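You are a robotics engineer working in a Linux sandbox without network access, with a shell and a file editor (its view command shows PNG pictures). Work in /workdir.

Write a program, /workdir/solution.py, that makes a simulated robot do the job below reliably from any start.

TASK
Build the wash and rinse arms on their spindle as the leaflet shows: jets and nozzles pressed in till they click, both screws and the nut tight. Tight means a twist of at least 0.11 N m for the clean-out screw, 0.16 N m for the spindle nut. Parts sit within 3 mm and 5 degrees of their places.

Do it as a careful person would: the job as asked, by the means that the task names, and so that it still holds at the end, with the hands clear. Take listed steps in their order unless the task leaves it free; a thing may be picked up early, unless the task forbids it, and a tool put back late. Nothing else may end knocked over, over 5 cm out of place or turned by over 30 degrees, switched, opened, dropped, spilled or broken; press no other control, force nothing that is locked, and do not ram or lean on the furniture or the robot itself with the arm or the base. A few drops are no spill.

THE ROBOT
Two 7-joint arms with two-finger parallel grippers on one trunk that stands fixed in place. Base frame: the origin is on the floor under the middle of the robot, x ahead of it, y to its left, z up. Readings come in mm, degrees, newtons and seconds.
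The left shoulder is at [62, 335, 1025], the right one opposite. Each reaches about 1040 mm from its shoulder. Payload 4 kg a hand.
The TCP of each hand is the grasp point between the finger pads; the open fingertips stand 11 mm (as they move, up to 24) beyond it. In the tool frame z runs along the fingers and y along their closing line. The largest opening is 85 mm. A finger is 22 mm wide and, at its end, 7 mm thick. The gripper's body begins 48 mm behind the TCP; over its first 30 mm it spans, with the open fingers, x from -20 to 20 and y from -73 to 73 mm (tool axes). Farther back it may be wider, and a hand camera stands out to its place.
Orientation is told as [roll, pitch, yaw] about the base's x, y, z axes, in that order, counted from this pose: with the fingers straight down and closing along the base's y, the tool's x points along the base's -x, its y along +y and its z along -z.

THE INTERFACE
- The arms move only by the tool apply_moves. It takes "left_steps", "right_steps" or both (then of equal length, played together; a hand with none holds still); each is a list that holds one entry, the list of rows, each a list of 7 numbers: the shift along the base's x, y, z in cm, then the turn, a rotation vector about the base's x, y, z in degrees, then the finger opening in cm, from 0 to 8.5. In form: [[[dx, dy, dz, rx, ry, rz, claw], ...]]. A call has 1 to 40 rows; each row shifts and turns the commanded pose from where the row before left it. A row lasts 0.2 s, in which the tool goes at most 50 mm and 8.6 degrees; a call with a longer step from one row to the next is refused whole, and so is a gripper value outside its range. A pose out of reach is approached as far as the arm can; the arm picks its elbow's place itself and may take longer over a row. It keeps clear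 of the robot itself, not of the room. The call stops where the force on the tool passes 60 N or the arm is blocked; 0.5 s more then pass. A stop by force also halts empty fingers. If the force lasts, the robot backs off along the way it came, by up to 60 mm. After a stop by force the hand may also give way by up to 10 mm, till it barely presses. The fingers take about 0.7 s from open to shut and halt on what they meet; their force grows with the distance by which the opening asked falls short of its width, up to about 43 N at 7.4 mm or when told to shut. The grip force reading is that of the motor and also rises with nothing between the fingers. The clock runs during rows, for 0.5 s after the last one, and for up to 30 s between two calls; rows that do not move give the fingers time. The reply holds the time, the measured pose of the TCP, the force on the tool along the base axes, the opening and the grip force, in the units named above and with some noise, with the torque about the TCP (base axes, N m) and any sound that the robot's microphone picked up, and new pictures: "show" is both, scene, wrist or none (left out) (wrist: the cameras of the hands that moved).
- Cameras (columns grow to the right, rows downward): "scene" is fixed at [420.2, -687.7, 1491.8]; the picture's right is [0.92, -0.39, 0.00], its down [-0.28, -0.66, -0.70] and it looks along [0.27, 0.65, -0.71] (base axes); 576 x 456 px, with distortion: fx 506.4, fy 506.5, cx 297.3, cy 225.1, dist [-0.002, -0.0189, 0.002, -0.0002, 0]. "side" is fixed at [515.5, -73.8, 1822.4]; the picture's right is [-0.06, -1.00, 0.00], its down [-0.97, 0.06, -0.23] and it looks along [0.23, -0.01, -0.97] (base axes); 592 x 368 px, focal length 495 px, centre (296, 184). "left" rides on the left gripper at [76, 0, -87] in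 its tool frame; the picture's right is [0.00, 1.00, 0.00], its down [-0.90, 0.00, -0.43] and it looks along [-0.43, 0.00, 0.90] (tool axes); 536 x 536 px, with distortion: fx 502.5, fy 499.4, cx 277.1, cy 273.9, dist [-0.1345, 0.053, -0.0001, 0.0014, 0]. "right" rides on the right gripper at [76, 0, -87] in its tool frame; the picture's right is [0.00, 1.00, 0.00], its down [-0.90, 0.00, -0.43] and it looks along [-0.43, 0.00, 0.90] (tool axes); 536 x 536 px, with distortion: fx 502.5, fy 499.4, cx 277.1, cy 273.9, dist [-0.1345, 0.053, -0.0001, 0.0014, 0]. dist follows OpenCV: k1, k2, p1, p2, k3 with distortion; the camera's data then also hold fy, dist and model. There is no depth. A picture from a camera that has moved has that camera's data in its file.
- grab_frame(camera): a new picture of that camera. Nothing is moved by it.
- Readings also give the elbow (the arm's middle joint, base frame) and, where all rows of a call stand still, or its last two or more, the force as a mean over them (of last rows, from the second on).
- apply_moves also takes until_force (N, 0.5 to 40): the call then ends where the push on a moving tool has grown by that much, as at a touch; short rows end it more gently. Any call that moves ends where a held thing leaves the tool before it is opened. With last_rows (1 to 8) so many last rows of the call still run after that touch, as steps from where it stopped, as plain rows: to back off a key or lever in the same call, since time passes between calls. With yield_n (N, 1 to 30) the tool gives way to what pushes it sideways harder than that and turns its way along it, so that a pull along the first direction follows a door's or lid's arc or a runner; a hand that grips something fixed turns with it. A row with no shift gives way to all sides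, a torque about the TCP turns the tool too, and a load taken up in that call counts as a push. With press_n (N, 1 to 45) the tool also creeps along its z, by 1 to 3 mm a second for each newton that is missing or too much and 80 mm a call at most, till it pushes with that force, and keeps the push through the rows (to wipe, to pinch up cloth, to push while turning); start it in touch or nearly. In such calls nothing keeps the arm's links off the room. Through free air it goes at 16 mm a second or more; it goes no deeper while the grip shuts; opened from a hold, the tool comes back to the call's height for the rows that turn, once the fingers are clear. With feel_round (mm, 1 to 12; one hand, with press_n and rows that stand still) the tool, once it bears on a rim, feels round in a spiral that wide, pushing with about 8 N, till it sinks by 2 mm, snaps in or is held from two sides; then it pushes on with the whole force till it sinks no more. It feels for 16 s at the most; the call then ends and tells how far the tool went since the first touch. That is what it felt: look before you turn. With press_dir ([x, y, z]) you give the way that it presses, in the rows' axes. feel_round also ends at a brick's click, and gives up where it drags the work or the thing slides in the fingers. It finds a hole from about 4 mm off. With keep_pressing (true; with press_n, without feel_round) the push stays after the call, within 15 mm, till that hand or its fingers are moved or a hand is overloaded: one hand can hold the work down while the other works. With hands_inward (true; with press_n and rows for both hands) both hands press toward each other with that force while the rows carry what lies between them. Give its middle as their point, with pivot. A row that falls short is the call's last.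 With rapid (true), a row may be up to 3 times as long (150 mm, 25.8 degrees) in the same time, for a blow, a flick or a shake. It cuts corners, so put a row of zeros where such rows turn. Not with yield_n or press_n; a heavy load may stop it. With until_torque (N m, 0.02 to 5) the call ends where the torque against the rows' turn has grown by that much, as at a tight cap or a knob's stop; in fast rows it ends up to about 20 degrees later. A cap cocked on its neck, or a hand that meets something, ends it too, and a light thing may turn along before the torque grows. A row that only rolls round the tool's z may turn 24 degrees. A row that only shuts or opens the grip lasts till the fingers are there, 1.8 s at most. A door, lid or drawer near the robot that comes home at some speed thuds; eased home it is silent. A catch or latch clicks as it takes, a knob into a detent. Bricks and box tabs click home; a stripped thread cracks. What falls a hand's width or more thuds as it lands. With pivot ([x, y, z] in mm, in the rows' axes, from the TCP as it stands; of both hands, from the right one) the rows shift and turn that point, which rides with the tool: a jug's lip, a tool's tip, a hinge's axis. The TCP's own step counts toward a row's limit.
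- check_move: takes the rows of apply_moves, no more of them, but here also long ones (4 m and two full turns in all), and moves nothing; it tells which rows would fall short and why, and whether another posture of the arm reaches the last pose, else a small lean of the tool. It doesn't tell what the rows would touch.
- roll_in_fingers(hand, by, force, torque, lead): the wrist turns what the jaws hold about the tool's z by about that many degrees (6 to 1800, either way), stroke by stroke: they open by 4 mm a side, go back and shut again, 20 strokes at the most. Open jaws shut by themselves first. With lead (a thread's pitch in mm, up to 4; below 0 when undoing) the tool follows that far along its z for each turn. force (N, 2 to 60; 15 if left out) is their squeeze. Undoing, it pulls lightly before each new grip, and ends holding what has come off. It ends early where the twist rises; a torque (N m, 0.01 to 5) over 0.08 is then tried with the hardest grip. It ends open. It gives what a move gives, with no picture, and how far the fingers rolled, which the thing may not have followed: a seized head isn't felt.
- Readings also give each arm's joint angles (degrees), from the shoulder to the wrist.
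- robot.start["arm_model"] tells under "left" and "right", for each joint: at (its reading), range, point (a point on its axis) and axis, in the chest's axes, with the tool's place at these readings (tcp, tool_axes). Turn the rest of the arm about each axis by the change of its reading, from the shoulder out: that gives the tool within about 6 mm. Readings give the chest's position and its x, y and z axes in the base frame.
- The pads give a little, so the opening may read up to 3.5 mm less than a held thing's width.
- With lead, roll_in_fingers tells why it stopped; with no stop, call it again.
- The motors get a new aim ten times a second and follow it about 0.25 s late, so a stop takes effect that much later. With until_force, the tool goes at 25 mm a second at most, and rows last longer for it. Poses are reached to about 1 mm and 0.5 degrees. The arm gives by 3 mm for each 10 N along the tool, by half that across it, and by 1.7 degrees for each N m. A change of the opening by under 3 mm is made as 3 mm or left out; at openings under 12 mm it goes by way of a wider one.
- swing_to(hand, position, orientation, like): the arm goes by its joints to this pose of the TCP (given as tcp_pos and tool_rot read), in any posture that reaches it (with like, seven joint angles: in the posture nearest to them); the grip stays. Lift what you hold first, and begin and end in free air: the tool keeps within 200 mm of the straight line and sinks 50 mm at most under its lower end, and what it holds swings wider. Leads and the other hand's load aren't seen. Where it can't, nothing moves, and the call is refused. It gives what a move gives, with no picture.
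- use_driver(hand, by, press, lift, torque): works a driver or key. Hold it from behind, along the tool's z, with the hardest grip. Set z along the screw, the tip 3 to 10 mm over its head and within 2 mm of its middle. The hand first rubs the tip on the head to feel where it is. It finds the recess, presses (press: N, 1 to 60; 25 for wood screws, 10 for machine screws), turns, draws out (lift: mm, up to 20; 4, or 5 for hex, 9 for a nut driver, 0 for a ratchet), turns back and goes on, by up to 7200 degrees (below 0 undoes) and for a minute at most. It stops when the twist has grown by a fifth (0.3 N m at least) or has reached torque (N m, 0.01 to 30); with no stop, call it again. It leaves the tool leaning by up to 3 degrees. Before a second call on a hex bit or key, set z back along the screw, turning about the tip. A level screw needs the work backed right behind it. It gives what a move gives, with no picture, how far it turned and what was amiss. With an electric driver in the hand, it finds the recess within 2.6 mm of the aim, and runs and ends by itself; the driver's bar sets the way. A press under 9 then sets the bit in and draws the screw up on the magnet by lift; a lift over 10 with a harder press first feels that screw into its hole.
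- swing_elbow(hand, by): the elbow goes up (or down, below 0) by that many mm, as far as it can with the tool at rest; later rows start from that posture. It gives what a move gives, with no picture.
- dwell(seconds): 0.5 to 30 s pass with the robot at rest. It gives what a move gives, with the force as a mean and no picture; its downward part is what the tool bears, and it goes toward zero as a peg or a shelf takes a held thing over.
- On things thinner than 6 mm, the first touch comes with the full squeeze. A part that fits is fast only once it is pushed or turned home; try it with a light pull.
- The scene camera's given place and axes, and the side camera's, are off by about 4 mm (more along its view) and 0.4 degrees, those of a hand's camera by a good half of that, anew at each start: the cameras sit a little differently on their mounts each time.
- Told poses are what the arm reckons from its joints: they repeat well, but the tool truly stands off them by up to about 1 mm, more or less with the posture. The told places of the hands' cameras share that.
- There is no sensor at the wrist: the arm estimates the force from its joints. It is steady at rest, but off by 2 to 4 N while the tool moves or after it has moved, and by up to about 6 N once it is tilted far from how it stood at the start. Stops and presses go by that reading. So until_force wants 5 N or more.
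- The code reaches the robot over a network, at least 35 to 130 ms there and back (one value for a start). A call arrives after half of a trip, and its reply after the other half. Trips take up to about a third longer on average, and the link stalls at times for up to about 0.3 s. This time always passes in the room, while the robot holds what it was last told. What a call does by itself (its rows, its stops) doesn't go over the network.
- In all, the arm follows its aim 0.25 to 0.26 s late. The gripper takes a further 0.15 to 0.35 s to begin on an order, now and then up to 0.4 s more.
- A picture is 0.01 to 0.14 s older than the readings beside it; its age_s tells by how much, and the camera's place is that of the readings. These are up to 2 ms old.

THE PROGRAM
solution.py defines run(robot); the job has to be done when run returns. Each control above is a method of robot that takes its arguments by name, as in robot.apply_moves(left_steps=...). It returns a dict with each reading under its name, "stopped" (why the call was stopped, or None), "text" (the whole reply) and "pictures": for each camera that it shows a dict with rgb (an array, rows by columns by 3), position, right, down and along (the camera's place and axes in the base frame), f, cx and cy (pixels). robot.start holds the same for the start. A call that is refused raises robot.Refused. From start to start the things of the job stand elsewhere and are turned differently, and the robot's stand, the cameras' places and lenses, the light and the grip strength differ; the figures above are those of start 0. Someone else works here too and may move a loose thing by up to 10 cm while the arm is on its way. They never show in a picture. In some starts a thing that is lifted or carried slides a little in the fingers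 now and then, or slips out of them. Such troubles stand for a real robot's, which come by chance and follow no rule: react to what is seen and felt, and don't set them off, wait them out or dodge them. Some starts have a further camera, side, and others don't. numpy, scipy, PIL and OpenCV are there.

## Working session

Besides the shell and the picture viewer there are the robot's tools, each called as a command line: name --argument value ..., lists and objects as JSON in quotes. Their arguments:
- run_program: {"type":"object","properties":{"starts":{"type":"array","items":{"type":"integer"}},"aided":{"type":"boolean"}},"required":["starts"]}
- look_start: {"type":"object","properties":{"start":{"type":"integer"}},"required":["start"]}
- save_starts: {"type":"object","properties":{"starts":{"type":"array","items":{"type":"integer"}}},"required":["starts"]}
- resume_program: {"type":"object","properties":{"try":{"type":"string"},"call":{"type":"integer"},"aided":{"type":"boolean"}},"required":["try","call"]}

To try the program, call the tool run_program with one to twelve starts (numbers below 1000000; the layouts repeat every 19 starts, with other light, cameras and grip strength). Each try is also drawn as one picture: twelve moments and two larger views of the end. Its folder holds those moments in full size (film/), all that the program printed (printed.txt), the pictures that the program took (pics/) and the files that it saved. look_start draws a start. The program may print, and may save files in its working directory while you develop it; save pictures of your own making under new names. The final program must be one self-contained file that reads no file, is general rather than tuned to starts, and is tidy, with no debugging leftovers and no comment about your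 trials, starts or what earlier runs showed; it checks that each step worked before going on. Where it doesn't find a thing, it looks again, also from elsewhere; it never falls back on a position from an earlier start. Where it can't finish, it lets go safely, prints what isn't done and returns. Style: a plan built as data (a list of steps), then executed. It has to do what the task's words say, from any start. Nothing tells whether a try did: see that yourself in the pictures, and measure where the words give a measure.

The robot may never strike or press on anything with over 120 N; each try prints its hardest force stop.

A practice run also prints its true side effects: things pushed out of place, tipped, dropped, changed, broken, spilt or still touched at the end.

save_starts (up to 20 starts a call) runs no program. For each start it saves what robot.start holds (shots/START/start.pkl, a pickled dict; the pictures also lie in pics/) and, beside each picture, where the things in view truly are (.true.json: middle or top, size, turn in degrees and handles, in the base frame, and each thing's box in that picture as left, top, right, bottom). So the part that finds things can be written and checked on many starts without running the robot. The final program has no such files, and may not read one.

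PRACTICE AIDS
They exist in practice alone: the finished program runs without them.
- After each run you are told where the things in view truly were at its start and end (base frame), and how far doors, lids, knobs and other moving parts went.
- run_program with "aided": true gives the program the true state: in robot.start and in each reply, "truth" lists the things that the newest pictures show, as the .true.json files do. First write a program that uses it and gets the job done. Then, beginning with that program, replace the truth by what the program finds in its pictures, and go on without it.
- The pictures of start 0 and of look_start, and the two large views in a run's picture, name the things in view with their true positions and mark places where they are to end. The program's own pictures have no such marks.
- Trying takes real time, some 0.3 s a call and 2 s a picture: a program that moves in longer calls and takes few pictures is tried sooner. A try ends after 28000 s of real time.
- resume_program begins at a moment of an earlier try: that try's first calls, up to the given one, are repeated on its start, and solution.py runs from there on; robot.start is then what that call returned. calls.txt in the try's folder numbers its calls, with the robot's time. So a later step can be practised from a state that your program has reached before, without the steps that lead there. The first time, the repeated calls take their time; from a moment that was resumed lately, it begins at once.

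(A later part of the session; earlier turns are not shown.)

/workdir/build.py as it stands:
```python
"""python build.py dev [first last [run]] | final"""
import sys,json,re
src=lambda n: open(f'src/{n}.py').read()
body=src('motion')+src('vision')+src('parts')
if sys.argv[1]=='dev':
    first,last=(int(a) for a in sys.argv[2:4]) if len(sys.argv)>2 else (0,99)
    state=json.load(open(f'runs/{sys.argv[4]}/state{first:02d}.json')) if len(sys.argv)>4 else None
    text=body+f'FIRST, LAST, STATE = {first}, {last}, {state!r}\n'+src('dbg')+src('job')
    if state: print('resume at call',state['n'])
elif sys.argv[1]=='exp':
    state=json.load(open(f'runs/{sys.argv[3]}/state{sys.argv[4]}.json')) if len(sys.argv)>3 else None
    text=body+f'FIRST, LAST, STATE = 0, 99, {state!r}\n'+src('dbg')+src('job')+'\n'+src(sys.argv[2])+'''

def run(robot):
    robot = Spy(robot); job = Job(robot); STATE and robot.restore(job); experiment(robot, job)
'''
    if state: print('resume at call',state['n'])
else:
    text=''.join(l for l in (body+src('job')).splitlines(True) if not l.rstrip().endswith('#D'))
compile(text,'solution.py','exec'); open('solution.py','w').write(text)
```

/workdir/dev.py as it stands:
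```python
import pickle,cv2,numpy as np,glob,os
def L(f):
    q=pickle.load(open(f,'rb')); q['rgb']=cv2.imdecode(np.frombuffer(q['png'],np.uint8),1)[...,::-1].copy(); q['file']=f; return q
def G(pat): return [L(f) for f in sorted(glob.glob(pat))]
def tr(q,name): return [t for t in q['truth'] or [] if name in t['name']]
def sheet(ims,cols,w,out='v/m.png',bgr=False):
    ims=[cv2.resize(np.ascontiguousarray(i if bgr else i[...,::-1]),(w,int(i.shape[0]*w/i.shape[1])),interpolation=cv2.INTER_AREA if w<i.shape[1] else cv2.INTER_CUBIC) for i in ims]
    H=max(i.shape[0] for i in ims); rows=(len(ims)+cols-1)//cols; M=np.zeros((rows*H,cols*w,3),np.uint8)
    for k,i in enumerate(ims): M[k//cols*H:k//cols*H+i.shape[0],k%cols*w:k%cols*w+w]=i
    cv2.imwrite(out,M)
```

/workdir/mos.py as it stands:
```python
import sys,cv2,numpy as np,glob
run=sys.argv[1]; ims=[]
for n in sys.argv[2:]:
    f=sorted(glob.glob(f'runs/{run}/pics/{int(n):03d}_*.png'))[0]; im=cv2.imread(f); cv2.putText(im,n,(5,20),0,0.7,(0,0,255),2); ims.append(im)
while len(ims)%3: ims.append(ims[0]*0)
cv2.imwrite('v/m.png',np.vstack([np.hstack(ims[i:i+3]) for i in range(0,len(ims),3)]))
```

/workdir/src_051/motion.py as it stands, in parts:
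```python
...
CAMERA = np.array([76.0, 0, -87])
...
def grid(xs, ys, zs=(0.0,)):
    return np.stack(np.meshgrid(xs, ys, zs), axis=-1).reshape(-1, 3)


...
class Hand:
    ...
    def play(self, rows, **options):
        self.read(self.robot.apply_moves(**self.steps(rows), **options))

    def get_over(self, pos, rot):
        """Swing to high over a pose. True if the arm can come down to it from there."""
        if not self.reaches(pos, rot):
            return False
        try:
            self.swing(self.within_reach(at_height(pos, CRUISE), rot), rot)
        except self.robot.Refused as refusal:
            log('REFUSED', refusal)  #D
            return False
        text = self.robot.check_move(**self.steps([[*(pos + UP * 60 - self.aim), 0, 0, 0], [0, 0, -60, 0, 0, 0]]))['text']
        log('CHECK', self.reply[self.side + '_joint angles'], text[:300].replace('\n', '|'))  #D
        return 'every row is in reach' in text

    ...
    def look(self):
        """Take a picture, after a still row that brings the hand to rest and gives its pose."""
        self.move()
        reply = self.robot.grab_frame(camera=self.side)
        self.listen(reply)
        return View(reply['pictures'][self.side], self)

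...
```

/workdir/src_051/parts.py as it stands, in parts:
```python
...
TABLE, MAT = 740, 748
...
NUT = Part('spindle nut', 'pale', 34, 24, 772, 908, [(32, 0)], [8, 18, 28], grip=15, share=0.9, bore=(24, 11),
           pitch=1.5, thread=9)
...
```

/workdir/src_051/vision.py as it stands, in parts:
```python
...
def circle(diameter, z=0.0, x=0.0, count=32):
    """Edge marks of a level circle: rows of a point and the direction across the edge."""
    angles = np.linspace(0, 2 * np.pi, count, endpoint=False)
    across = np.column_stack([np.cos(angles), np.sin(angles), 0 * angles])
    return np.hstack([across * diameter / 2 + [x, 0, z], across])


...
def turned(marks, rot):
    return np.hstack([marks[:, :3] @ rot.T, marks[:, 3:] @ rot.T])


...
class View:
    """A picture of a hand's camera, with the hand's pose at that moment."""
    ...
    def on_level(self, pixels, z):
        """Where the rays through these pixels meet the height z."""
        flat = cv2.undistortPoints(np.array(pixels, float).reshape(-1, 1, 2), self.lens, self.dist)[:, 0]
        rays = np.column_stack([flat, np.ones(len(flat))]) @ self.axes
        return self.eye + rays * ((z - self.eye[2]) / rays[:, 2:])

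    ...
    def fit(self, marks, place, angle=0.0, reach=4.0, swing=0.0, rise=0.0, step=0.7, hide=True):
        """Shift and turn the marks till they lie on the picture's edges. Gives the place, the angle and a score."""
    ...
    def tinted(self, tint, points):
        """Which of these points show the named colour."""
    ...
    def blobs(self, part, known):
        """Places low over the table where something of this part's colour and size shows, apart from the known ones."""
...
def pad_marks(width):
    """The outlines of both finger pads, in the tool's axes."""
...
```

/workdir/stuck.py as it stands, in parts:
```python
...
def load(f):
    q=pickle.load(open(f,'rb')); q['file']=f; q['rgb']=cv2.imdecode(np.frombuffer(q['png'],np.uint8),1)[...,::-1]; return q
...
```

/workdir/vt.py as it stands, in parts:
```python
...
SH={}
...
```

```bash
cd /workdir && python - <<'E'
import cv2,numpy as np,glob
ims=[]
for n in [709,715,720,723,726,729,732,735,743,751,753,818]:
    f=sorted(glob.glob(f'runs/052_start409/pics/{n:03d}_*.png'))[0]; im=cv2.resize(cv2.imread(f),(400,400),interpolation=cv2.INTER_AREA); cv2.putText(im,str(n),(5,20),0,0.7,(0,0,255),2); ims.append(im)
cv2.imwrite('v/m.png',np.vstack([np.hstack(ims[i:i+4]) for i in range(0,len(ims),4)]))
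E
awk '$2>1195 && $2<1345' runs/052_start409/calls.txt | sed 's/apply_moves/m/; s/grab_frame/G/; s/check_move/c/; s/ s / /' | tr '\n' ';'
```

```text
703 1195.8 m;704 1195.8 G;705 1205.1 swing_to;706 1207.0 m;707 1209.3 m;708 1210.1 m;709 1210.1 G;710 1211.9 m;711 1212.6 m;712 1212.7 G;713 1214.8 m;714 1215.6 m;715 1215.7 G;716 1217.8 m;717 1218.6 m;718 1219.3 m;719 1219.4 G;720 1225.8 m;721 1226.5 m;722 1226.6 G;723 1228.8 m;724 1229.5 m;725 1229.6 G;726 1231.8 m;727 1232.5 m;728 1232.5 G;729 1237.3 m;730 1238.0 m;731 1238.1 G;732 1240.2 m;733 1240.9 m;734 1241.0 G;735 1243.1 m;736 1243.9 m;737 1243.9 G;738 1246.1 m;739 1246.8 m;740 1246.9 G;741 1252.4 m;742 1253.1 m;743 1253.2 G;744 1255.5 m;745 1256.2 m;746 1256.3 G;747 1258.0 m;748 1258.8 m;749 1258.8 G;750 1260.5 m;751 1261.3 m;752 1261.3 G;753 1263.5 m;754 1264.3 m;755 1264.3 G;756 1267.0 m;757 1267.7 m;758 1267.8 G;759 1272.7 m;760 1273.5 m;761 1273.5 G;762 1284.1 swing_to;763 1284.2 c;764 1285.8 m;765 1286.7 m;766 1288.8 m;767 1290.2 m;768 1292.0 m;769 1293.7 m;770 1297.7 swing_to;771 1297.7 c;772 1299.7 m;773 1300.8 m;774 1302.0 m;775 1303.9 m;776 1307.6 swing_to;777 1309.0 m;778 1309.8 m;779 1309.8 G;780 1311.1 m;781 1311.8 m;782 1311.9 G;783 1313.8 m;784 1314.6 m;785 1314.6 G;786 1316.0 m;787 1316.7 m;788 1316.8 G;789 1319.0 m;790 1319.7 m;791 1319.8 G;792 1322.2 m;793 1323.0 m;794 1323.0 G;795 1327.7 m;796 1328.5 m;797 1328.5 G;798 1330.8 m;799 1331.5 m;800 1331.6 G;801 1333.5 m;802 1334.3 m;803 1334.3 G;804 1336.5 m;805 1337.2 m;806 1337.3 G;807 1339.5 m;808 1340.2 m;809 1340.3 G;
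```

View /workdir/v/m.png

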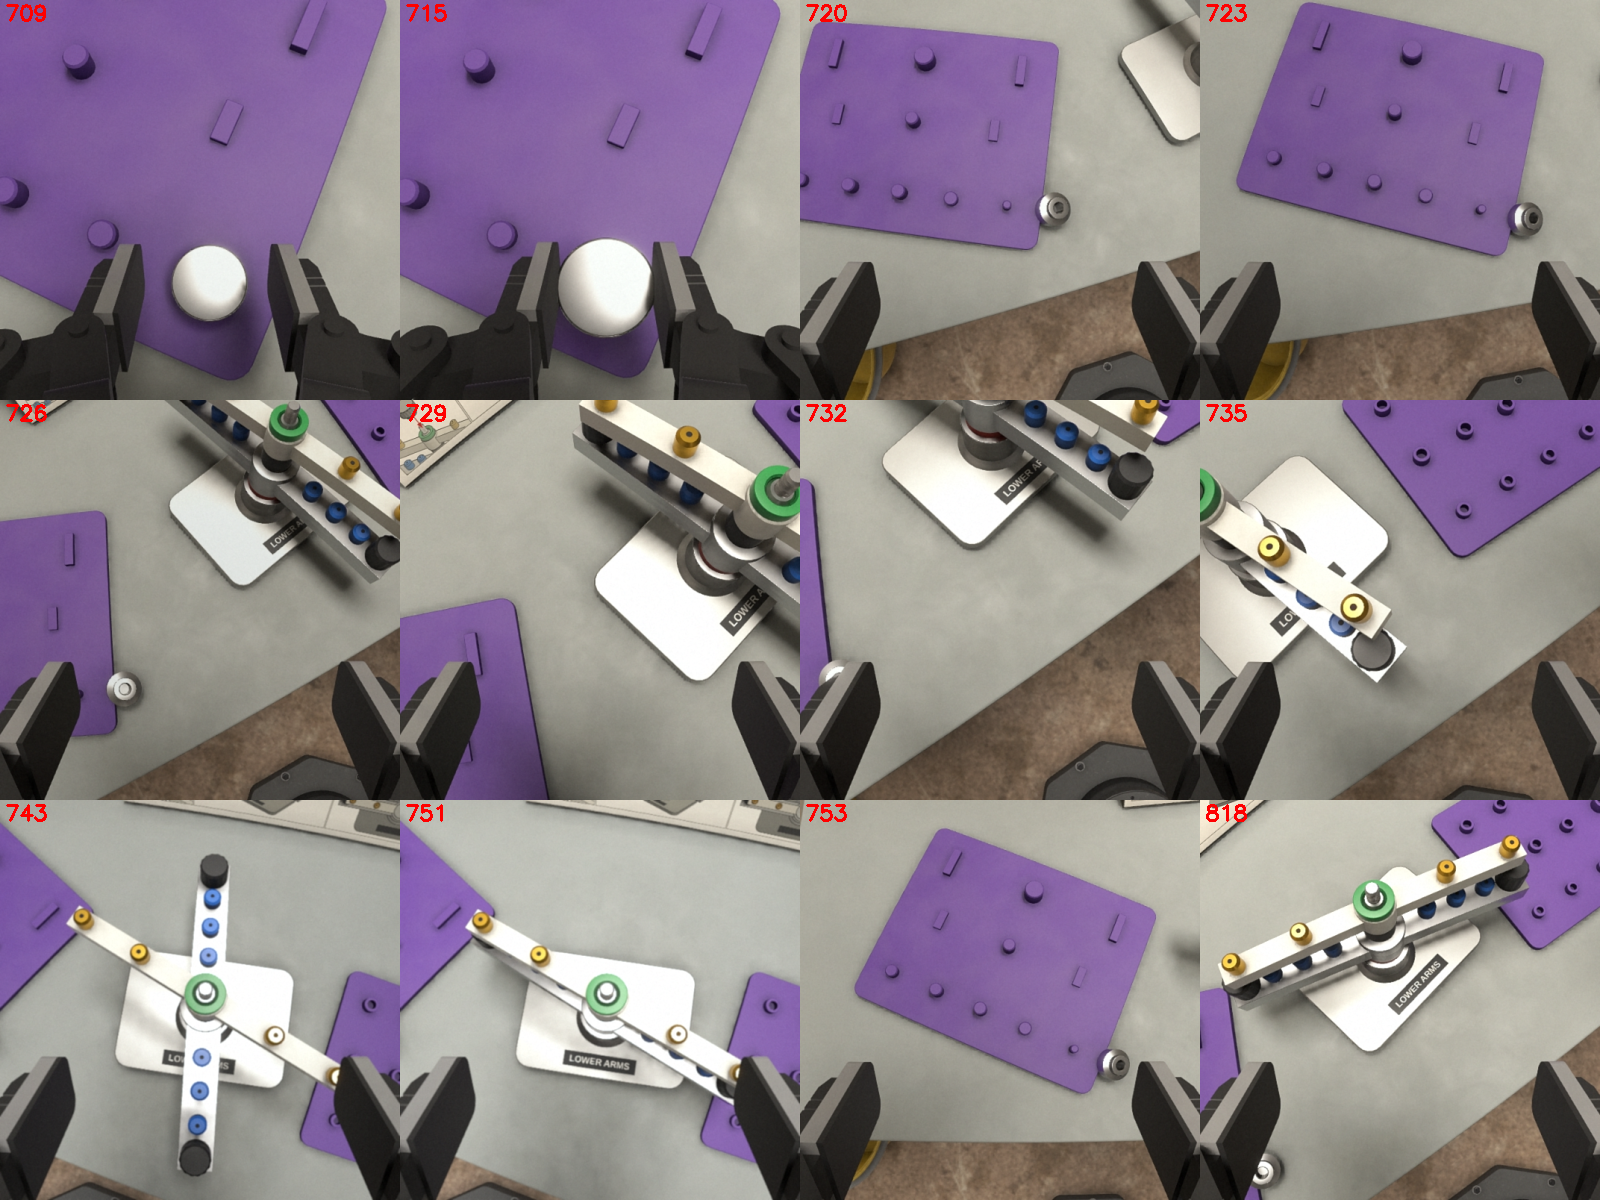

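```bash
cd /workdir && cat src/vision.py; cat vt.py; cat runs/052_start409/pics/720_left.json
```

```text
# ---------------------------------------------------------------- seeing

# Hue and its spread, least and most saturation, darkest and lightest value (the table's is 1).
TINTS = {'red': (0, 22, 0.4, 1, 0.1, 9), 'brass': (38, 25, 0.22, 1, 0.1, 9), 'green': (135, 40, 0.15, 1, 0.1, 9),
         'blue': (214, 20, 0.18, 1, 0.1, 9), 'black': (0, 180, 0, 0.24, 0, 0.75), 'pale': (0, 180, 0, 0.2, 0.55, 9),
         'purple': (270, 28, 0.18, 1, 0.1, 9)}


def circle(diameter, z=0.0, x=0.0, count=32):
    """Edge marks of a level circle: rows of a point and the direction across the edge."""
    angles = np.linspace(0, 2 * np.pi, count, endpoint=False)
    across = np.column_stack([np.cos(angles), np.sin(angles), 0 * angles])
    return np.hstack([across * diameter / 2 + [x, 0, z], across])


def line(start, end, across, count):
    """Edge marks of a straight edge."""
    return np.hstack([np.linspace(start, end, count), np.tile(across, (count, 1))])


def turned(marks, rot):
    return np.hstack([marks[:, :3] @ rot.T, marks[:, 3:] @ rot.T])


def spin(angle):
    return Rotation.from_euler('z', angle, degrees=True).as_matrix()


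class View:
    """A picture of a hand's camera, with the hand's pose at that moment."""

    def __init__(self, picture, hand):
        self.rgb = picture['rgb'].astype(np.float32)
        self.tcp, self.rot, self.width = hand.pos, hand.rot, hand.width
        self.load = (hand.held_top(), hand.part.diameter / 2) if hand.part else None
        self.eye = np.array(picture['position'], float) + hand.rot @ hand.camera_shift
        self.axes = np.array([picture['right'], picture['down'], picture['along']], float)
        self.lens = np.array([[picture['f'], 0, picture['cx']], [0, picture.get('fy', picture['f']), picture['cy']], [0, 0, 1]])
        self.dist = np.array(picture.get('dist', [0] * 5), float)
        self.tones = np.log(self.rgb + 25)

    def project(self, points):
        local = (points - self.eye).astype(np.float32) @ self.axes.T.astype(np.float32)
        depth = np.maximum(local[..., 2], 1)
        x, y = np.clip(local[..., 0] / depth, -1, 1), np.clip(local[..., 1] / depth, -1, 1)
        k1, k2, p1, p2, k3 = (float(k) for k in self.dist)
        square = x * x + y * y
        gain = 1 + square * (k1 + square * (k2 + square * k3))
        column = x * gain + 2 * p1 * x * y + p2 * (square + 2 * x * x)
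        row = y * gain + 2 * p2 * x * y + p1 * (square + 2 * y * y)
        (fx, _, cx), (_, fy, cy) = self.lens[:2].tolist()
        return column * fx + cx, row * fy + cy

    def on_level(self, pixels, z):
        """Where the rays through these pixels meet the height z."""
        flat = cv2.undistortPoints(np.array(pixels, float).reshape(-1, 1, 2), self.lens, self.dist)[:, 0]
        rays = np.column_stack([flat, np.ones(len(flat))]) @ self.axes
        return self.eye + rays * ((z - self.eye[2]) / rays[:, 2:])

    def sample(self, image, points):
        return cv2.remap(image, *self.project(points), cv2.INTER_LINEAR, borderMode=cv2.BORDER_REPLICATE)

    def in_sight(self, points):
        """Which points lie in the picture, and not behind the fingers or what they hold."""
        column, row = self.project(points)
        seen = (column > 3) & (row > 3) & (column < self.rgb.shape[1] - 4) & (row < self.rgb.shape[0] - 4)
        eye, local = (self.eye - self.tcp) @ self.rot, (points - self.tcp) @ self.rot
        for x in (12.0, 6.0, 0.0, -6.0, -12.0):
            part = (x - eye[0]) / np.minimum(local[..., 0] - eye[0], -1e-3)
            crossing = eye + part[..., None] * (local - eye)
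            behind = finger_end(self.width) + 1 - crossing[..., 2]
            aside = np.abs(crossing[..., 1]) - self.width / 2
            seen &= ~((part < 1.02) & (behind > 0) & (aside > -1.0) & (aside < 9 + behind))
        if self.load:
            top, radius = self.load
            crossing = self.eye + (points - self.eye) * (top[2] - self.eye[2]) / (points[..., 2:] - self.eye[2])
            seen &= (points[..., 2] > top[2] - 8) | (np.linalg.norm(crossing - top, axis=-1) > radius + 1)
        return seen

    def edge_scores(self, marks, places, angle, width):
        """How well the marks, turned by angle and set at each of the places, lie on edges: 0 to 1."""
        marks = turned(marks, spin(angle))
        pixel = np.linalg.norm(places.mean(axis=0) - self.eye) / self.lens[0, 0]
        width = max(width, 0.8 * pixel)
        tones = cv2.GaussianBlur(self.tones, (0, 0), max(0.6, 0.5 * width / pixel))
        scores = []
        for batch in np.array_split(places, len(places) // 4000 + 1):
            points = batch[:, None] + marks[:, :3]
            step = self.sample(tones, points + width * marks[:, 3:]) - self.sample(tones, points - width * marks[:, 3:])
            contrast = np.sqrt((step ** 2).sum(axis=2))
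            scores.append((contrast / (contrast + 0.4)).mean(axis=1))
        return np.concatenate(scores)

    def fit(self, marks, place, angle=0.0, reach=4.0, swing=0.0, rise=0.0, step=0.7, hide=True):
        """Shift and turn the marks till they lie on the picture's edges. Gives the place, the angle and a score."""
        place = np.array(place, float)
        if hide:
            marks = marks[self.in_sight(place + marks[:, :3] @ spin(angle).T)]
        if len(marks) < 12:
            return place, angle, 0.0
        degrees = np.degrees(1 / np.linalg.norm(marks[:, :2], axis=1).max())
        spans = np.array([reach, reach, rise, swing / degrees])
        while True:
            x, y, z, turns = (step * np.arange(-count, count + 1) for count in np.ceil(spans / step))
            places = place + grid(x, y, z)
            angles = angle + turns * degrees
            scores = np.array([self.edge_scores(marks, places, a, step) for a in angles])
            best = np.unravel_index(scores.argmax(), scores.shape)
            place, angle = places[best[1]], angles[best[0]]
            if step < 0.1:
                return place, float(angle), float(scores.max())
            spans, step = np.minimum(spans, 1.2 * step), step * 0.4

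    def tinted(self, tint, points):
        """Which of these points show the named colour."""
        hsv = cv2.cvtColor(self.rgb / 255, cv2.COLOR_RGB2HSV)
        greys = self.rgb[(hsv[..., 1] < 0.2) & (hsv[..., 2] > np.median(hsv[..., 2]) * 0.8)]
        white = np.median(greys, axis=0) if len(greys) > 500 else np.full(3, 190, np.float32)
        hue, saturation, value = cv2.split(cv2.cvtColor(self.rgb / white, cv2.COLOR_RGB2HSV))
        middle, spread, least, most, darkest, lightest = TINTS[tint]
        match = (np.abs(wrap(hue - middle)) <= spread) & (saturation >= least) & (saturation * value <= most * (value + 0.1))
        match = (match & (value >= darkest) & (value <= lightest)).astype(np.float32)
        flat = points.reshape(-1, points.shape[-2], 3)
        samples = [self.sample(match, batch) for batch in np.array_split(flat, len(flat) // 20000 + 1)]
        return np.concatenate(samples).reshape(points.shape[:-1]) > 0.5

    def search(self, part, z, on_mat):
        """All the upright parts of this kind whose tops are at height z, as (place, angle, score), best first."""
        offsets = np.arange(-230, 231, 1.5)
        places = self.on_level([self.lens[:2, 2]], z)[0] + grid(offsets, offsets)
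        places = places[self.in_sight(places)]
        if len(places):
            places = places[self.tinted(part.tint, places[:, None] + part.face).mean(axis=1) >= part.share]
        if len(places) and on_mat:
            border = circle(part.diameter + 18, MAT - z, count=16)[:, :3]
            places = places[self.tinted('purple', places[:, None] + border).mean(axis=1) >= 0.3]
        if not len(places):
            return []
        scores, found = self.edge_scores(part.rims, places, 0, 1.2), []
        for _ in range(12):
            place = places[scores.argmax()]
            if scores.max() < 0.15:
                break
            scores[np.linalg.norm(places - place, axis=1) < 24] = 0
            if part.outline is None:
                found.append(self.fit(part.rims, place, reach=1.5))
            elif len(found) < 4:
                place, angle, _ = self.fit(part.marks, place, reach=1.5, swing=90, step=1.5)
                found.append(self.fit(part.marks, place, angle, reach=1.5, swing=1))
        return sorted((item for item in found if item[2] >= part.clear), key=lambda item: -item[2])

    def blobs(self, part, known):
        """Places low over the table where something of this part's colour and size shows, apart from the known ones."""
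        offsets, z = np.arange(-260, 261, 1.5), TABLE + 6 + part.diameter / 2
        places = (self.on_level([self.lens[:2, 2]], z)[0] + grid(offsets, offsets)).reshape(len(offsets), -1, 3)
        shown = self.tinted(part.tint, places)
        for point, radius in known:
            shown &= np.linalg.norm(places - self.eye - (point - self.eye) * (z - self.eye[2]) / (point[2] - self.eye[2]), axis=-1) > radius
        size = part.diameter / 1.5
        shown = cv2.morphologyEx(shown * 1.0, cv2.MORPH_CLOSE, cv2.getStructuringElement(cv2.MORPH_ELLIPSE, (7, 7)))   # over glints
        strength = cv2.GaussianBlur(shown, (0, 0), 0.3 * size) - cv2.GaussianBlur(shown, (0, 0), size)
        peaks = (strength == cv2.dilate(strength, np.ones((int(1.5 * size),) * 2))) & (strength > part.blob) & self.in_sight(places)
        return [place for place in places[peaks] if self.fit(circle(part.diameter), place, reach=part.diameter / 5, step=1.0)[2] > 0.2]

    def foreground(self):
        """How surely each pixel shows something other than the ground round it or a shadow on that: 0 to 1."""
        ground = cv2.medianBlur(self.rgb.astype(np.uint8), 91).astype(np.float32) + 1
        shade = np.clip(self.rgb.sum(axis=2, keepdims=True) / ground.sum(axis=2, keepdims=True), 0.55, 1.1)
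        change = cv2.GaussianBlur(self.tones - np.log(ground * shade + 25), (0, 0), 0.7)
        return np.clip(np.linalg.norm(change, axis=2) / 0.2 - 0.6, 0, 1)


def locate(views, part, place):
    """Fit a round part, lying any way, to several pictures. Gives the middle of its head, its axis and an edge score."""
    masks = [view.foreground() for view in views]
    size = part.diameter / 16

    def best(axis, places, width):
        edges = cover = 0
        for view, mask in zip(views, masks):
            toward = unit(view.eye - place)
            edges = edges + view.edge_scores(part.sketch(axis, toward), places, 0, width)
            cover = cover + (view.sample(mask, places[:, None] + part.shadow(axis, toward)) - 0.6).sum(axis=1) / 60
        scores = edges + cover * part.contrast
        return scores.max(), places[scores.argmax()], axis, edges[scores.argmax()] / len(views)

    def refine(found):
        for step in (1.0, 0.6, 0.35, 0.2):
            _, middle, axis, _ = found
            side = unit(np.cross(axis, [0.1, 0.01, 1]))
            places = middle + grid(*[step * size * np.arange(-2, 3)] * 3)
            found = max((best(unit(axis + 0.16 * step * (a * side + b * np.cross(axis, side))), places, 0.8 * step * size)
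                         for a in (-1, 0, 1) for b in (-1, 0, 1)), key=lambda item: item[0])
        return found

    axes = [lean(turn, tilt)[:, 2] for tilt in np.arange(0, 91 if part.two_sided else 181, 22.5)
            for turn in np.linspace(0, 360, int(16 * np.sin(np.radians(tilt))) + 1, endpoint=False)]
    shifts = grid(*[np.arange(-3, 4) * 1.7 * size] * 2, np.arange(0, 19, 3.0))
    rough = sorted((best(axis, at_height(place, TABLE + part.depth(axis)) + shifts, 1.2 * size) for axis in axes), key=lambda item: -item[0])
    starts = []
    for found in rough:
        if all(found[2] @ start[2] < 0.8 for start in starts):
            starts.append(found)
    return max(map(refine, starts[:3]), key=lambda item: item[0])[1:]


def pad_marks(width):
    """The outlines of both finger pads, in the tool's axes."""
    end, marks = finger_end(width), []
    for side in (-1, 1):
        face, back = side * width / 2, side * (width / 2 + 1.4)
        marks += [line([-7, face, end], [7, face, end], [0, 1, 0], 14),
                  line([-10.7, face, end - 4], [-10.7, face, end - 16], [0, 1, 0], 10),
                  line([11, back, end - 4], [11, back, end - 30], [0, 1, 0], 14),
                  line([9.6, face, end - 1.4], [9.6, back, end - 1.4], [0.7, 0, 0.7], 6)]
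    return np.vstack(marks)

from dev import *
import types
src=''.join(open(f'src/{n}.py').read() for n in ('motion','vision','parts'))
exec(src)
SH={}
def hand_of(q):
    s=q['cam']; st=q['state']; h=types.SimpleNamespace()
    h.pos=np.array(st[s+'_tcp_pos'],float); h.rot=Rotation.from_euler('xyz',st[s+'_tool_rot'],degrees=True).as_matrix()@np.diag([-1.,1,-1]); h.width=st[s+'_grip_width']
    h.part=None; h.camera_shift=SH.get((os.path.dirname(q['file']),s),np.zeros(3)); return h
def V(q): return View(q,hand_of(q))
def draw(v,pts,c=None,half=None,zoom=6,col=(0,255,0)):
    u,r=v.project(pts)
    if c is None: cu,cr=(u.min()+u.max())/2,(r.min()+r.max())/2
    else: cu,cr=[float(a) for a in v.project(np.array(c,float))]
    if half is None: half=max(u.max()-u.min(),r.max()-r.min())/2+8
    z=400/(2*half); M=np.array([[z,0,200-z*cu],[0,z,200-z*cr]])
    im=cv2.warpAffine(v.rgb,M,(400,400),flags=cv2.INTER_CUBIC).clip(0,255).astype(np.uint8)
    for a,b in zip(u,r): cv2.circle(im,(int(round(200+z*(a-cu))),int(round(200+z*(b-cr)))),1,col,-1)
    return im
RUNS=sorted(glob.glob('runs/01[34]_start*'),key=lambda s:int(s.split('start')[1]))
def Q(run,tag): return G(f'{run}/p*_{tag}.pkl')[0]
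def calib(q):
    v=View(q,types.SimpleNamespace(**{**hand_of(q).__dict__,'camera_shift':np.zeros(3)}))
    p,a,s=v.fit(turned(pad_marks(85.2),v.rot),v.tcp,reach=8,rise=9,step=1.0,hide=False); return (v.tcp-p)@v.rot
if os.path.exists('v/sh.pkl'): SH.update(pickle.load(open('v/sh.pkl','rb')))
else:
    for run in RUNS:
        for s in ('left','right'): SH[run,s]=np.mean([calib(Q(run,s[0]+t)) for t in ('_survey','_survey2')],0)
    pickle.dump(SH,open('v/sh.pkl','wb'))
import json
def RUN(run):
    st=json.load(open(sorted(glob.glob(f'{run}/state*.json'))[-1]))
    for s,h in zip(('left','right'),st['hands']): SH[run,s]=np.array(h['camera_shift'])
    return run
{"position": [563.5, 189.3, 1129.2], "right": [-0.2766, -0.961, -0.0008], "down": [-0.9479, 0.273, -0.1639], "along": [0.1578, -0.0446, -0.9864], "f": 502.5, "cx": 277.1, "cy": 273.9, "fy": 499.4, "dist": [-0.1345, 0.053, -0.0001, 0.0014, 0], "model": "radial", "age_s": 0.045}
```

```bash
cd /workdir && cat src/parts.py
```

```text
# ---------------------------------------------------------------- the kit

def bar_marks(length, width, z, hub, holes):
    """Edge marks of an arm's bar along x, with its holes given as (radius, diameter)."""
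    marks = []
    for end in (-1, 1):
        marks += [line([end * (hub / 2 + 6), side * width / 2, z], [end * (length / 2 - 3), side * width / 2, z], [0, 1, 0], 16)
                  for side in (-1, 1)]
        marks += [line([end * length / 2, -width / 3, z], [end * length / 2, width / 3, z], [1, 0, 0], 4)]
        marks += [circle(diameter, z, end * radius, 8) for radius, diameter in holes]
    return np.vstack(marks)


def plate_marks(length, width, z):
    marks = []
    for side in (-1, 1):
        marks += [line([16 - length / 2, side * width / 2, z], [length / 2 - 16, side * width / 2, z], [0, 1, 0], 30),
                  line([side * length / 2, 16 - width / 2, z], [side * length / 2, width / 2 - 16, z], [1, 0, 0], 22)]
    return np.vstack(marks)


class Part:
    """One kind of part. Depths count down from its top.

    top: the height of its top where it lies ready; seated: the same once it is fitted.
    rims: (diameter, depth) of the round edges that show from above; face: diameters at which its tint shows,
    on at least this share of the points; clear: the least score of a find.
    grip: how deep the fingers take it; tilt: how far the hand leans meanwhile.
    profile: (depth, diameter) at the corners of its side; bore: the same for its hole's mouth.
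    An axis points from the top to the foot, and such places count from the middle of the head.
    """

    def __init__(self, name, tint, diameter, height, top, seated, rims, face, grip=0.0, tilt=35,
                 share=0.6, clear=0.33, outline=None, profile=None, bore=(0, 0), **more):
        self.name, self.tint, self.diameter, self.height, self.top, self.seated = name, tint, diameter, height, top, seated
        self.rims = np.vstack([circle(size, -depth) for size, depth in rims])
        self.face = np.vstack([circle(size, count=10)[:, :3] for size in face])
        self.grip, self.tilt, self.share, self.clear, self.outline = grip, tilt, share, clear, outline
        self.marks = self.rims if outline is None else np.vstack([self.rims, outline])
        self.profile, self.bore = np.array(profile or [(0, diameter), (height, diameter)], float), bore
        self.middle = self.profile[self.profile[:, 1] == diameter, 0].mean()
        self.two_sided = profile is None and bore[0] == 0
        self.blob = 0.15 if self.two_sided else 0.3
        self.contrast = {'brass': 1.0, 'black': 0.1, 'pale': 0.1}.get(tint, 0.4)
        self.__dict__.update(more)

    def depth(self, axis):
        """How far its lowest point lies under the middle of its head."""
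        return float(np.max((self.middle - self.profile[:, 0]) * axis[2] + self.profile[:, 1] / 2 * np.hypot(*axis[:2])))

    def contains(self, axis, points):
        along = points @ axis
        radius = np.linalg.norm(points - along[..., None] * axis, axis=-1)
        inside = radius < np.interp(along + self.middle, self.profile[:, 0], self.profile[:, 1] / 2, 0, 0) - 0.05
        return inside & (radius > self.two_sided * self.bore[1] / 2)

    def sketch(self, axis, toward):
        """Marks on the edges that show to an eye in that direction."""
        side = unit(np.cross(axis, toward + 1e-4))
        points, tangents = [], []
        for depth, diameter in [*self.profile, self.bore]:
            angles = np.linspace(0, 2 * np.pi, int(30 * diameter / self.diameter), endpoint=False)[:, None]
            outward = np.cos(angles) * side + np.sin(angles) * np.cross(axis, side)
            points.append(axis * (depth - self.middle) + outward * diameter / 2)
            tangents.append(np.cross(axis, outward))
        depths = np.arange(1, self.height, self.diameter / 12)[:, None]
        for way in (-0.5, 0.5):
            points.append(axis * (depths - self.middle) + way * side * np.interp(depths, *self.profile.T))
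            tangents.append(axis + 0 * depths)
        points, tangents = np.vstack(points), np.vstack(tangents)
        hidden = self.contains(axis, points[:, None] + np.outer([0.5, 1.5, 3, 5, 8, 12, 17], toward)).any(axis=1)
        return np.hstack([points, unit(np.cross(tangents, toward))])[~hidden]

    def shadow(self, axis, toward):
        """Points that fill its outline for an eye in that direction."""
        steps = np.arange(-12, 13) * self.diameter / 10
        side = unit(np.cross(toward, [0, 1, 0]))
        points = grid(steps, steps) @ np.array([side, np.cross(toward, side), toward])
        return points[self.contains(axis, points[:, None] + np.outer(steps, toward)).any(axis=1)]


TABLE, MAT = 740, 748
SPINDLE_TIP = 900
TIP_MARKS = np.vstack([circle(8), circle(9.8, -1), circle(13.4, -16), circle(16, -17)])

STAND = Part('spindle stand', 'pale', 52, 46, 786, 786, [(52, 0), (64, 30)], [100], clear=0.27,
             outline=plate_marks(178, 128, -36))
THRUST_WASHER = Part('thrust washer', 'red', 42, 9, 757, 795, [(41.8, 0), (19, 0)], [30], grip=7.5, bore=(0, 19))
BUSH = Part('bearing bush', 'brass', 24, 34, 782, 829, [(23.6, 0.5), (17.6, 1)], [21], grip=20, share=0.3, bore=(0, 17.6))
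SPACER = Part('arm spacer', 'black', 28, 22, 770, 851, [(27.8, 0), (18.8, 0)], [23.5], grip=16, bore=(0, 18.8))
TOP_WASHER = Part('top washer', 'green', 30, 8, 756, 883, [(29.6, 0), (19, 0)], [24.5], grip=6.5, bore=(0, 19))
NUT = Part('spindle nut', 'pale', 34, 24, 772, 908, [(32, 0)], [8, 18, 28], grip=15, share=0.9, bore=(24, 11),
           pitch=1.5, thread=9)
WASH_ARM = Part('wash arm', 'pale', 44, 33, 781, 828, [(43.8, 0), (27.4, 0)], [36], grip=13, skew=25, bar=823, breadth=30, dip=0.065,
                outline=bar_marks(280, 30, -5, 44, [(44, 11), (72, 11), (100, 11), (126, 16)]))
RINSE_ARM = Part('rinse arm', 'pale', 32, 24, 772, 875, [(31.6, 0), (16.6, 1.5)], [26], grip=16, skew=15, bar=872, breadth=18, dip=0.015,
                 outline=bar_marks(250, 18, -3, 32, [(58, 8), (112, 8)]))
SCREW = Part('clean-out screw', 'black', 26, 33, 781, 843, [(24, 0), (26, 1.5)], [8, 18], grip=14, tilt=15, share=0.9, clear=0.2,
             profile=[(0, 24), (1.5, 26), (24, 26), (24, 14), (32, 14), (33, 12)],
             arm=WASH_ARM, free=7, hole=np.vstack([circle(16.5), circle(14.5, -1)]), pitch=2.0)
JET = Part('wash jet', 'blue', 16, 21, 769, 834, [(3.2, 0), (12, 0), (16, 2)], [8, 13], grip=9.5, tilt=25, clear=0.27,
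           profile=[(0, 12), (2, 16), (13, 16), (13, 9), (19.5, 9), (21, 6.5)], bore=(0, 3.2),
           arm=WASH_ARM, free=9, hole=np.vstack([circle(11.5), circle(9.5, -1)]))
NOZZLE = Part('rinse nozzle', 'brass', 14, 20, 768, 884, [(3.2, 0), (10, 0), (13.8, 3)], [7, 12], grip=10.5, tilt=20, share=0.15,
              profile=[(0, 10), (2.5, 14), (14, 14), (14, 6), (19, 6), (20, 4.5)], bore=(0, 3.2),
              arm=RINSE_ARM, free=2, hole=np.vstack([circle(8.5), circle(7.3, -0.6)]))

KITS = {'left': (THRUST_WASHER, BUSH, WASH_ARM, SPACER, RINSE_ARM, TOP_WASHER, NUT), 'right': (SCREW, JET, NOZZLE)}


# ---------------------------------------------------------------- standing a part up

def at_rest(part, middle, axis, floor):
    """A measured pose, made exact if it shows the part standing or lying on the floor."""
    exact = lean(bearing(axis), 90 * round(np.degrees(np.arccos(-axis[2])) / 90))[:, 2]
    if axis @ exact > 0.98 and abs(middle[2] - part.depth(exact) - floor) < 3.5:
        middle, axis = at_height(middle, floor + part.depth(exact)), exact
    return middle, -axis if part.two_sided and axis @ [-0.1, 0, 1] > 0 else axis


def regrips(hand, part, middle, axis, floor, posts):
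    """The ways to take a part across its head and set it down upright or, failing that, on its side.

    Each is (cost, TCP place, tool axes, the hand's tilt at setting down, the part's tilt then).
    """
    end, points, found = finger_end(part.diameter), hand_points(part.diameter), []
    holds = grid(np.arange(-9, 9.1, 0.5), [0], end - np.arange(-2, 7.1, 0.5))
    head = np.linspace(-1, 1, 9) * (part.middle - part.profile[part.profile[:, 1] == part.diameter, 0].min())
    posts = posts[(np.linalg.norm(posts[:, :2] - middle[:2], axis=1) < 4 * (posts[:, 2] - TABLE)) | (posts[:, 2] > 800)]

    def above(rot, height):
        """For which holds the hand stays off a floor this far under the middle of the head."""
        return height + (points @ rot[2]).min() - holds @ rot[2] > 0.6

    for azimuth, tilt in grid(bearing(axis) + np.arange(0, 360, 15), np.arange(5, 65, 5))[:, :2]:
        z = lean(azimuth, tilt)[:, 2]
        across = unit(np.cross(axis, z) + 1e-3 * heading(azimuth + 90))
        for y in (across, -across) if abs(across[2]) < 0.3 else ():
            rot = np.column_stack([np.cross(y, z), y, z])
            places, slant = middle - holds @ rot.T, np.degrees(np.arctan2(axis @ rot[:, 0], axis @ z))
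            touch = holds[:, None] + np.outer(head, axis @ rot)
            bite = np.clip(np.minimum(11 - np.abs(touch[..., 0]), end - touch[..., 2]), 0, 6).mean(axis=1)
            fine = (bite > 1.2) & (rot[2, 0] > -0.66) & above(rot, middle[2] - floor) & hand.reaches(places, rot)
            for goal in (0, 90, -90, 115, -115):
                after = wrap(goal - slant)
                picks = np.flatnonzero(fine & above(lean(0, after), part.depth(lean(0, goal)[:, 2])))
                if len(picks) and -40 <= after <= 62:
                    picks = picks[np.argsort(-bite[picks])][::len(picks) // 16 + 1]
                    costs = (2 * np.maximum(3 - clearance(places[picks, None] + points @ rot.T, posts), 0) + 8 / bite[picks]
                             + 15 * abs(y[2]) + abs(goal) / 9 + max(-after, 0) / 20 + (1 - rot[0, 0]) / 2)
                    found.append((costs.min(), places[picks[costs.argmin()]], rot, after, goal))
    return found
```

```bash
cd /workdir && cat > fin.py <<'E'
from vt import *
CAX=np.array([[0,1,0],[-0.9,0,-0.43],[-0.43,0,0.9]]); 
def FV(run,n,width=85.2):
    f=sorted(glob.glob(f'runs/{run}/pics/{n:03d}_*.png'))[0]; side='left' if 'left' in f else 'right'
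    q=json.load(open(f[:-4]+'.json')); q['rgb']=cv2.imread(f)[...,::-1]
    q0=json.load(open(f'runs/{run}/pics/000_{side}.json'))
    A=np.array([q['right'],q['down'],q['along']]); C=np.array([[0,1,0],[-np.cos(0.4443),0,-np.sin(0.4443)],[-np.sin(0.4443),0,np.cos(0.4443)]])
    rot=A.T@C
    h=types.SimpleNamespace(pos=np.array(q['position'])-rot@CAMERA,rot=rot,width=width,part=None,camera_shift=np.zeros(3))
    key=(run,side)
    if key not in SH:
        SH[key]=np.zeros(3); sh=[]
        for g in sorted(glob.glob(f'runs/{run}/pics/0[01]?_{side}.png'))[1:3]:
            v=FV(run,int(os.path.basename(g)[:3])); p,a,s=v.fit(turned(pad_marks(85.2),v.rot),v.tcp,reach=8,rise=9,step=1.0,hide=False); sh.append((v.tcp-p)@v.rot)
        SH[key]=np.mean(sh,0)
    h.camera_shift=SH[key]
    return View(q,h)
E
cat > t409.py <<'E'
from fin import *
run='052_start409'
for n in (720,723,726,753,818):
    v=FV(run,n); b=v.blobs(NUT,[]); print(n,[p.round().tolist() for p in b])
v=FV(run,720); p=v.on_level([[340,281]],763)[0]; print(p)
offsets, z = np.arange(-260, 261, 1.5), TABLE + 6 + 17
places = (v.on_level([v.lens[:2, 2]], z)[0] + grid(offsets, offsets)).reshape(len(offsets), -1, 3)
shown=v.tinted('pale',places)
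cv2.imwrite('v/m.png',np.hstack([cv2.resize((shown*255).astype(np.uint8),(536,536))[...,None].repeat(3,2),v.rgb[...,::-1].astype(np.uint8)]))
print(v.fit(circle(34),p,reach=7,step=1.0))
vs=[FV(run,n) for n in (729,732,735)]
E
python t409.py
```

```text
720 []
723 []
726 [[652.0, -196.0, 763.0], [737.0, -195.0, 763.0]]
753 [[540.0, 132.0, 763.0]]
818 [[733.0, -248.0, 763.0], [717.0, 62.0, 763.0]]
[603.6993125  129.42004656 763.        ]
(array([604.2033125 , 129.15604656, 763.        ]), 0.0, 0.369157999753952)
```

```bash
cd /workdir && grep -h "TROUBLE" runs/0[34][0-9]_*/log.txt | sort | uniq -c | sort -rn | head -30; python mos.py 052_start410 130 136 140; cat > solution.py <<'E'
def run(robot):
    print(robot.start['text'][:1500])
    print(robot.start.get('truth') and [t for t in robot.start['truth'] if 'screw' in t['name'] or 'wash arm' in t['name']])
    r = robot.grab_frame(camera='right')
    r = robot.roll_in_fingers(hand='right', by=1440, force=15, torque=0.25, lead=2.0)
    print(r['text']); print(r['stopped'])
    r = robot.grab_frame(camera='right')
    print([t for t in r['truth'] if 'screw' in t['name'] or 'wash arm' in t['name']])
E
```

```text
     12 TROUBLE the wash arm does not go down the spindle
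     10 TROUBLE the rinse nozzle does not click
      6 TROUBLE the arms do not line up
      5 TROUBLE the wash jet has slipped out of the fingers
      5 TROUBLE the wash arm has slipped out of the fingers
      5 TROUBLE the stand is not where it was
      5 TROUBLE the rinse nozzle is not to be found
      5 TROUBLE the bearing bush has slipped out of the fingers
      4 TROUBLE the rinse nozzle has slipped out of the fingers
      3 TROUBLE the wash jet is not to be found
      2 TROUBLE the wash jet does not sit in the fingers
      1 TROUBLE the wash jet has tipped in the fingers
      1 TROUBLE the wash jet does not go between the fingers
      1 TROUBLE the thrust washer has slipped out of the fingers
      1 TROUBLE the stand is not to be seen
      1 TROUBLE the spindle nut has slipped out of the fingers
      1 TROUBLE the rinse arm has slipped out of the fingers
      1 TROUBLE the right hand did not get through (stopped in row 2 (right hand): the held thing left the tool; the commanded pose is now the measured one)
      1 TROUBLE the hand finds no way to set the rinse nozzle down
      1 TROUBLE the clean-out screw has slipped out of the fingers
      1 TROUBLE the arm spacer has slipped out of the fingers
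```

resume_program --try "052_start410" --call 126 --aided true

```text
start 410: the program ran to its end; ended at 187 s after 3 calls; force stops 0; side effects: none; picture: runs/053_start410/film.png
truly, at the start (base frame, mm): spindle stand middle [742.0, -118.0, 820.0], turned -85.0 degrees; thrust washer middle [599.0, 332.0, 752.0], turned -73.0 degrees; bearing bush middle [616.0, 277.0, 765.0], turned -73.0 degrees; wash arm middle [779.0, 270.0, 764.0], turned -73.0 degrees; arm spacer middle [631.0, 225.0, 759.0], turned -73.0 degrees; rinse arm middle [708.0, 248.0, 760.0], turned -73.0 degrees; top washer middle [647.0, 173.0, 752.0], turned -73.0 degrees; clean-out screw middle [790.0, -420.0, 765.0], turned -90.0 degrees; clean-out screw middle [725.0, -420.0, 765.0], turned -90.0 degrees; wash jet middle [790.0, -265.0, 759.0], turned -90.0 degrees; wash jet middle [790.0, -315.0, 759.0], turned -90.0 degrees; wash jet middle [790.0, -365.0, 759.0], turned -90.0 degrees; wash jet middle [725.0, -265.0, 759.0], turned -90.0 degrees; wash jet middle [725.0, -315.0, 759.0], turned -90.0 degrees; wash jet middle [725.0, -365.0, 759.0], turned -90.0 degrees; rinse nozzle middle [660.0, -265.0, 758.0], turned -90.0 degrees
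truly, at the end (base frame, mm): spindle stand middle [742.0, -118.0, 820.0], turned -85.0 degrees; thrust washer middle [742.0, -118.0, 790.0], turned -106.0 degrees; bearing bush middle [742.0, -118.0, 812.0], turned -99.0 degrees; wash arm middle [743.0, -118.0, 811.0], turned 21.0 degrees; arm spacer middle [631.0, 225.0, 759.0], turned -73.0 degrees; rinse arm middle [708.0, 248.0, 760.0], turned -73.0 degrees; top washer middle [647.0, 173.0, 752.0], turned -73.0 degrees; clean-out screw middle [790.0, -420.0, 765.0], turned -90.0 degrees; clean-out screw middle [649.0, -153.0, 833.0], turned -75.0 degrees; wash jet middle [790.0, -265.0, 759.0], turned -90.0 degrees; wash jet middle [790.0, -315.0, 759.0], turned -90.0 degrees; wash jet middle [790.0, -365.0, 759.0], turned -90.0 degrees; wash jet middle [725.0, -265.0, 759.0], turned -90.0 degrees; wash jet middle [725.0, -315.0, 759.0], turned -90.0 degrees; wash jet middle [725.0, -365.0, 759.0], turned -90.0 degrees; rinse nozzle middle [660.0, -265.0, 758.0], turned -90.0 degrees
: [0.2, 34.9, -179.8]
left_ft_force: [0.9, 1.6, -2.0]
left_mean force: [0.86, 1.61, -1.92]
left_torque: [-0.17, -0.18, -0.18]
left_grip_width: 85.3
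left_gripper_force: 0.1
left_joint angles: [12.0, 10.7, -1.5, 104.5, 15.1, 31.5, -24.1]
left_elbow: [138.0, 319.1, 1438.0]
right_tcp_pos: [620.3, -162.4, 848.5]
right_tool_rot: [0.2, 0.3, -162.2]
right_ft_force: [-1.9, 0.1, 0.4]
right_mean force: [-1.85, 0.04, 0.44]
right_torque: [0.03, -0.32, -0.09]
right_grip_width: 38.4
right_gripper_force: 0.1
right_joint angles: [12.9, 47.6, -7.2, 71.7, 6.3, 60.9, -3.0]
right_elbow: [362.8, -266.0, 1309.0]
right joints allow a turn about the tool's z of: [210.0, -210.0]
chest position: [0.1, 0.1, 1024.8]
chest axes: [[1.0, 0.0, 0.0], [0.0, 1.0, 0.0], [0.0, 0.0, 1.0]]
[{'name': 'wash arm', 'centre': [743.0, -118.0, 811.0], 'size': [280.0, 44.0, 33.0], 'yaw': 21.0, 'tilt': 0, 'foot_top_z': [795.0, 828.0]}, {'name': 'clean-out screw', 'centre': [790.0, -420.0, 765.0], 'size': [26.0, 26.0, 33.0], 'yaw': -90.0, 'tilt': 0, 'foot_top_z': [748.0, 781.0]}, {'name': 'clean-out screw', 'centre': [649.0, -153.0, 833.0], 'size': [26.0, 26.0, 33.0], 'yaw': -75.0, 'tilt': 85, 'foot_top_z': [817.0, 850.0]}]
clock: 186.8
left_tcp_pos: [589.3, 244.9, 1050.4]
left_tool_rot: [0.2, 34.9, -179.8]
left_ft_force: [0.9, 1.6, -1.9]
left_mean force: [0.87, 1.65, -1.92]
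left_torque: [-0.17, -0.18, -0.18]
left_grip_width: 85.3
left_gripper_force: 0.0
left_joint angles: [12.0, 10.7, -1.5, 104.5, 15.1, 31.5, -24.1]
left_elbow: [138.0, 319.1, 1438.0]
right_tcp_pos: [620.4, -162.4, 849.7]
right_tool_rot: [0.2, 0.3, -162.2]
right_ft_force: [-1.8, 0.1, -0.1]
right_mean force: [-1.81, 0.08, -0.12]
right_torque: [0.04, -0.31, -0.08]
right_grip_width: 0.0
right_gripper_force: 29.7
right_joint angles: [12.9, 47.5, -7.2, 71.6, 6.3, 61.0, -3.0]
right_elbow: [362.9, -265.9, 1310.1]
chest position: [0.1, 0.1, 1024.8]
chest axes: [[1.0, 0.0, 0.0], [0.0, 1.0, 0.0], [0.0, 0.0, 1.0]]
fingers rolled: 0.0
strokes: 0
stopped: the jaws are shut, and hold nothing
the jaws are shut, and hold nothing
[{'name': 'wash arm', 'centre': [743.0, -118.0, 811.0], 'size': [280.0, 44.0, 33.0], 'yaw': 21.0, 'tilt': 0, 'foot_top_z': [795.0, 828.0]}, {'name': 'clean-out screw', 'centre': [790.0, -420.0, 765.0], 'size': [26.0, 26.0, 33.0], 'yaw': -90.0, 'tilt': 0, 'foot_top_z': [748.0, 781.0]}, {'name': 'clean-out screw', 'centre': [649.0, -153.0, 833.0], 'size': [26.0, 26.0, 33.0], 'yaw': -75.0, 'tilt': 85, 'foot_top_z': [817.0, 850.0]}]
```

View /workdir/v/m.png

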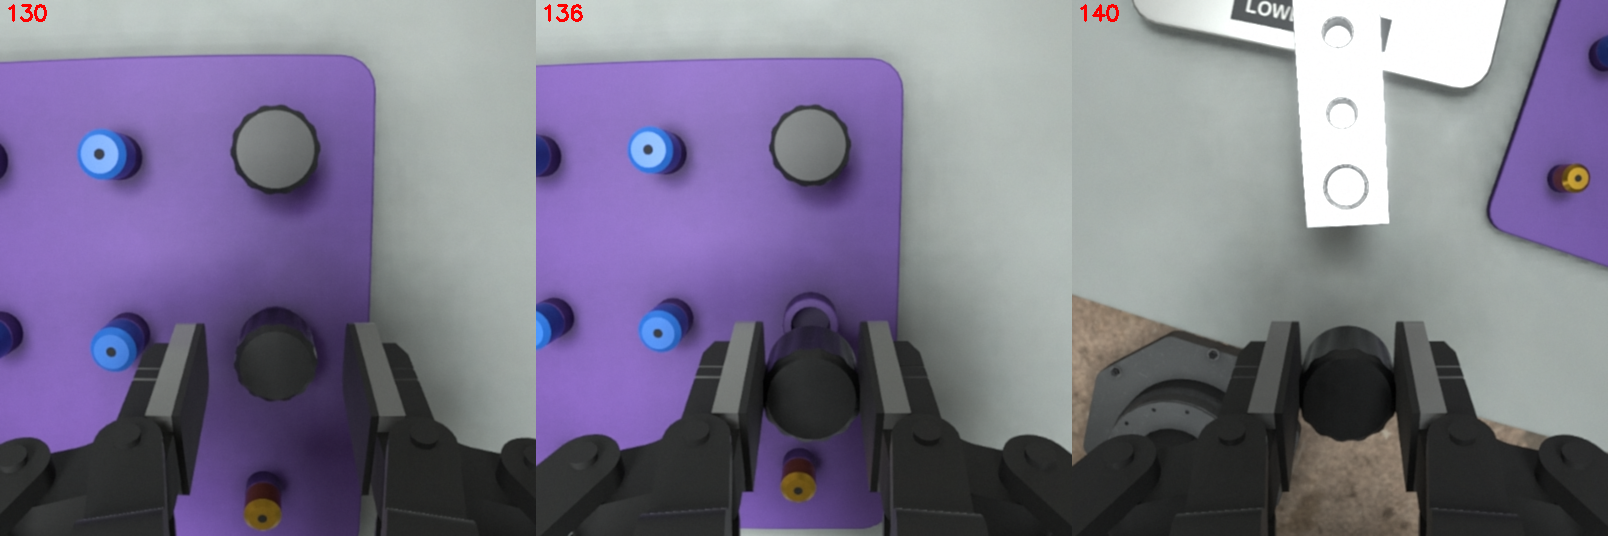

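```bash
cd /workdir && python build.py dev 0 8
```

```text
(no output)
```

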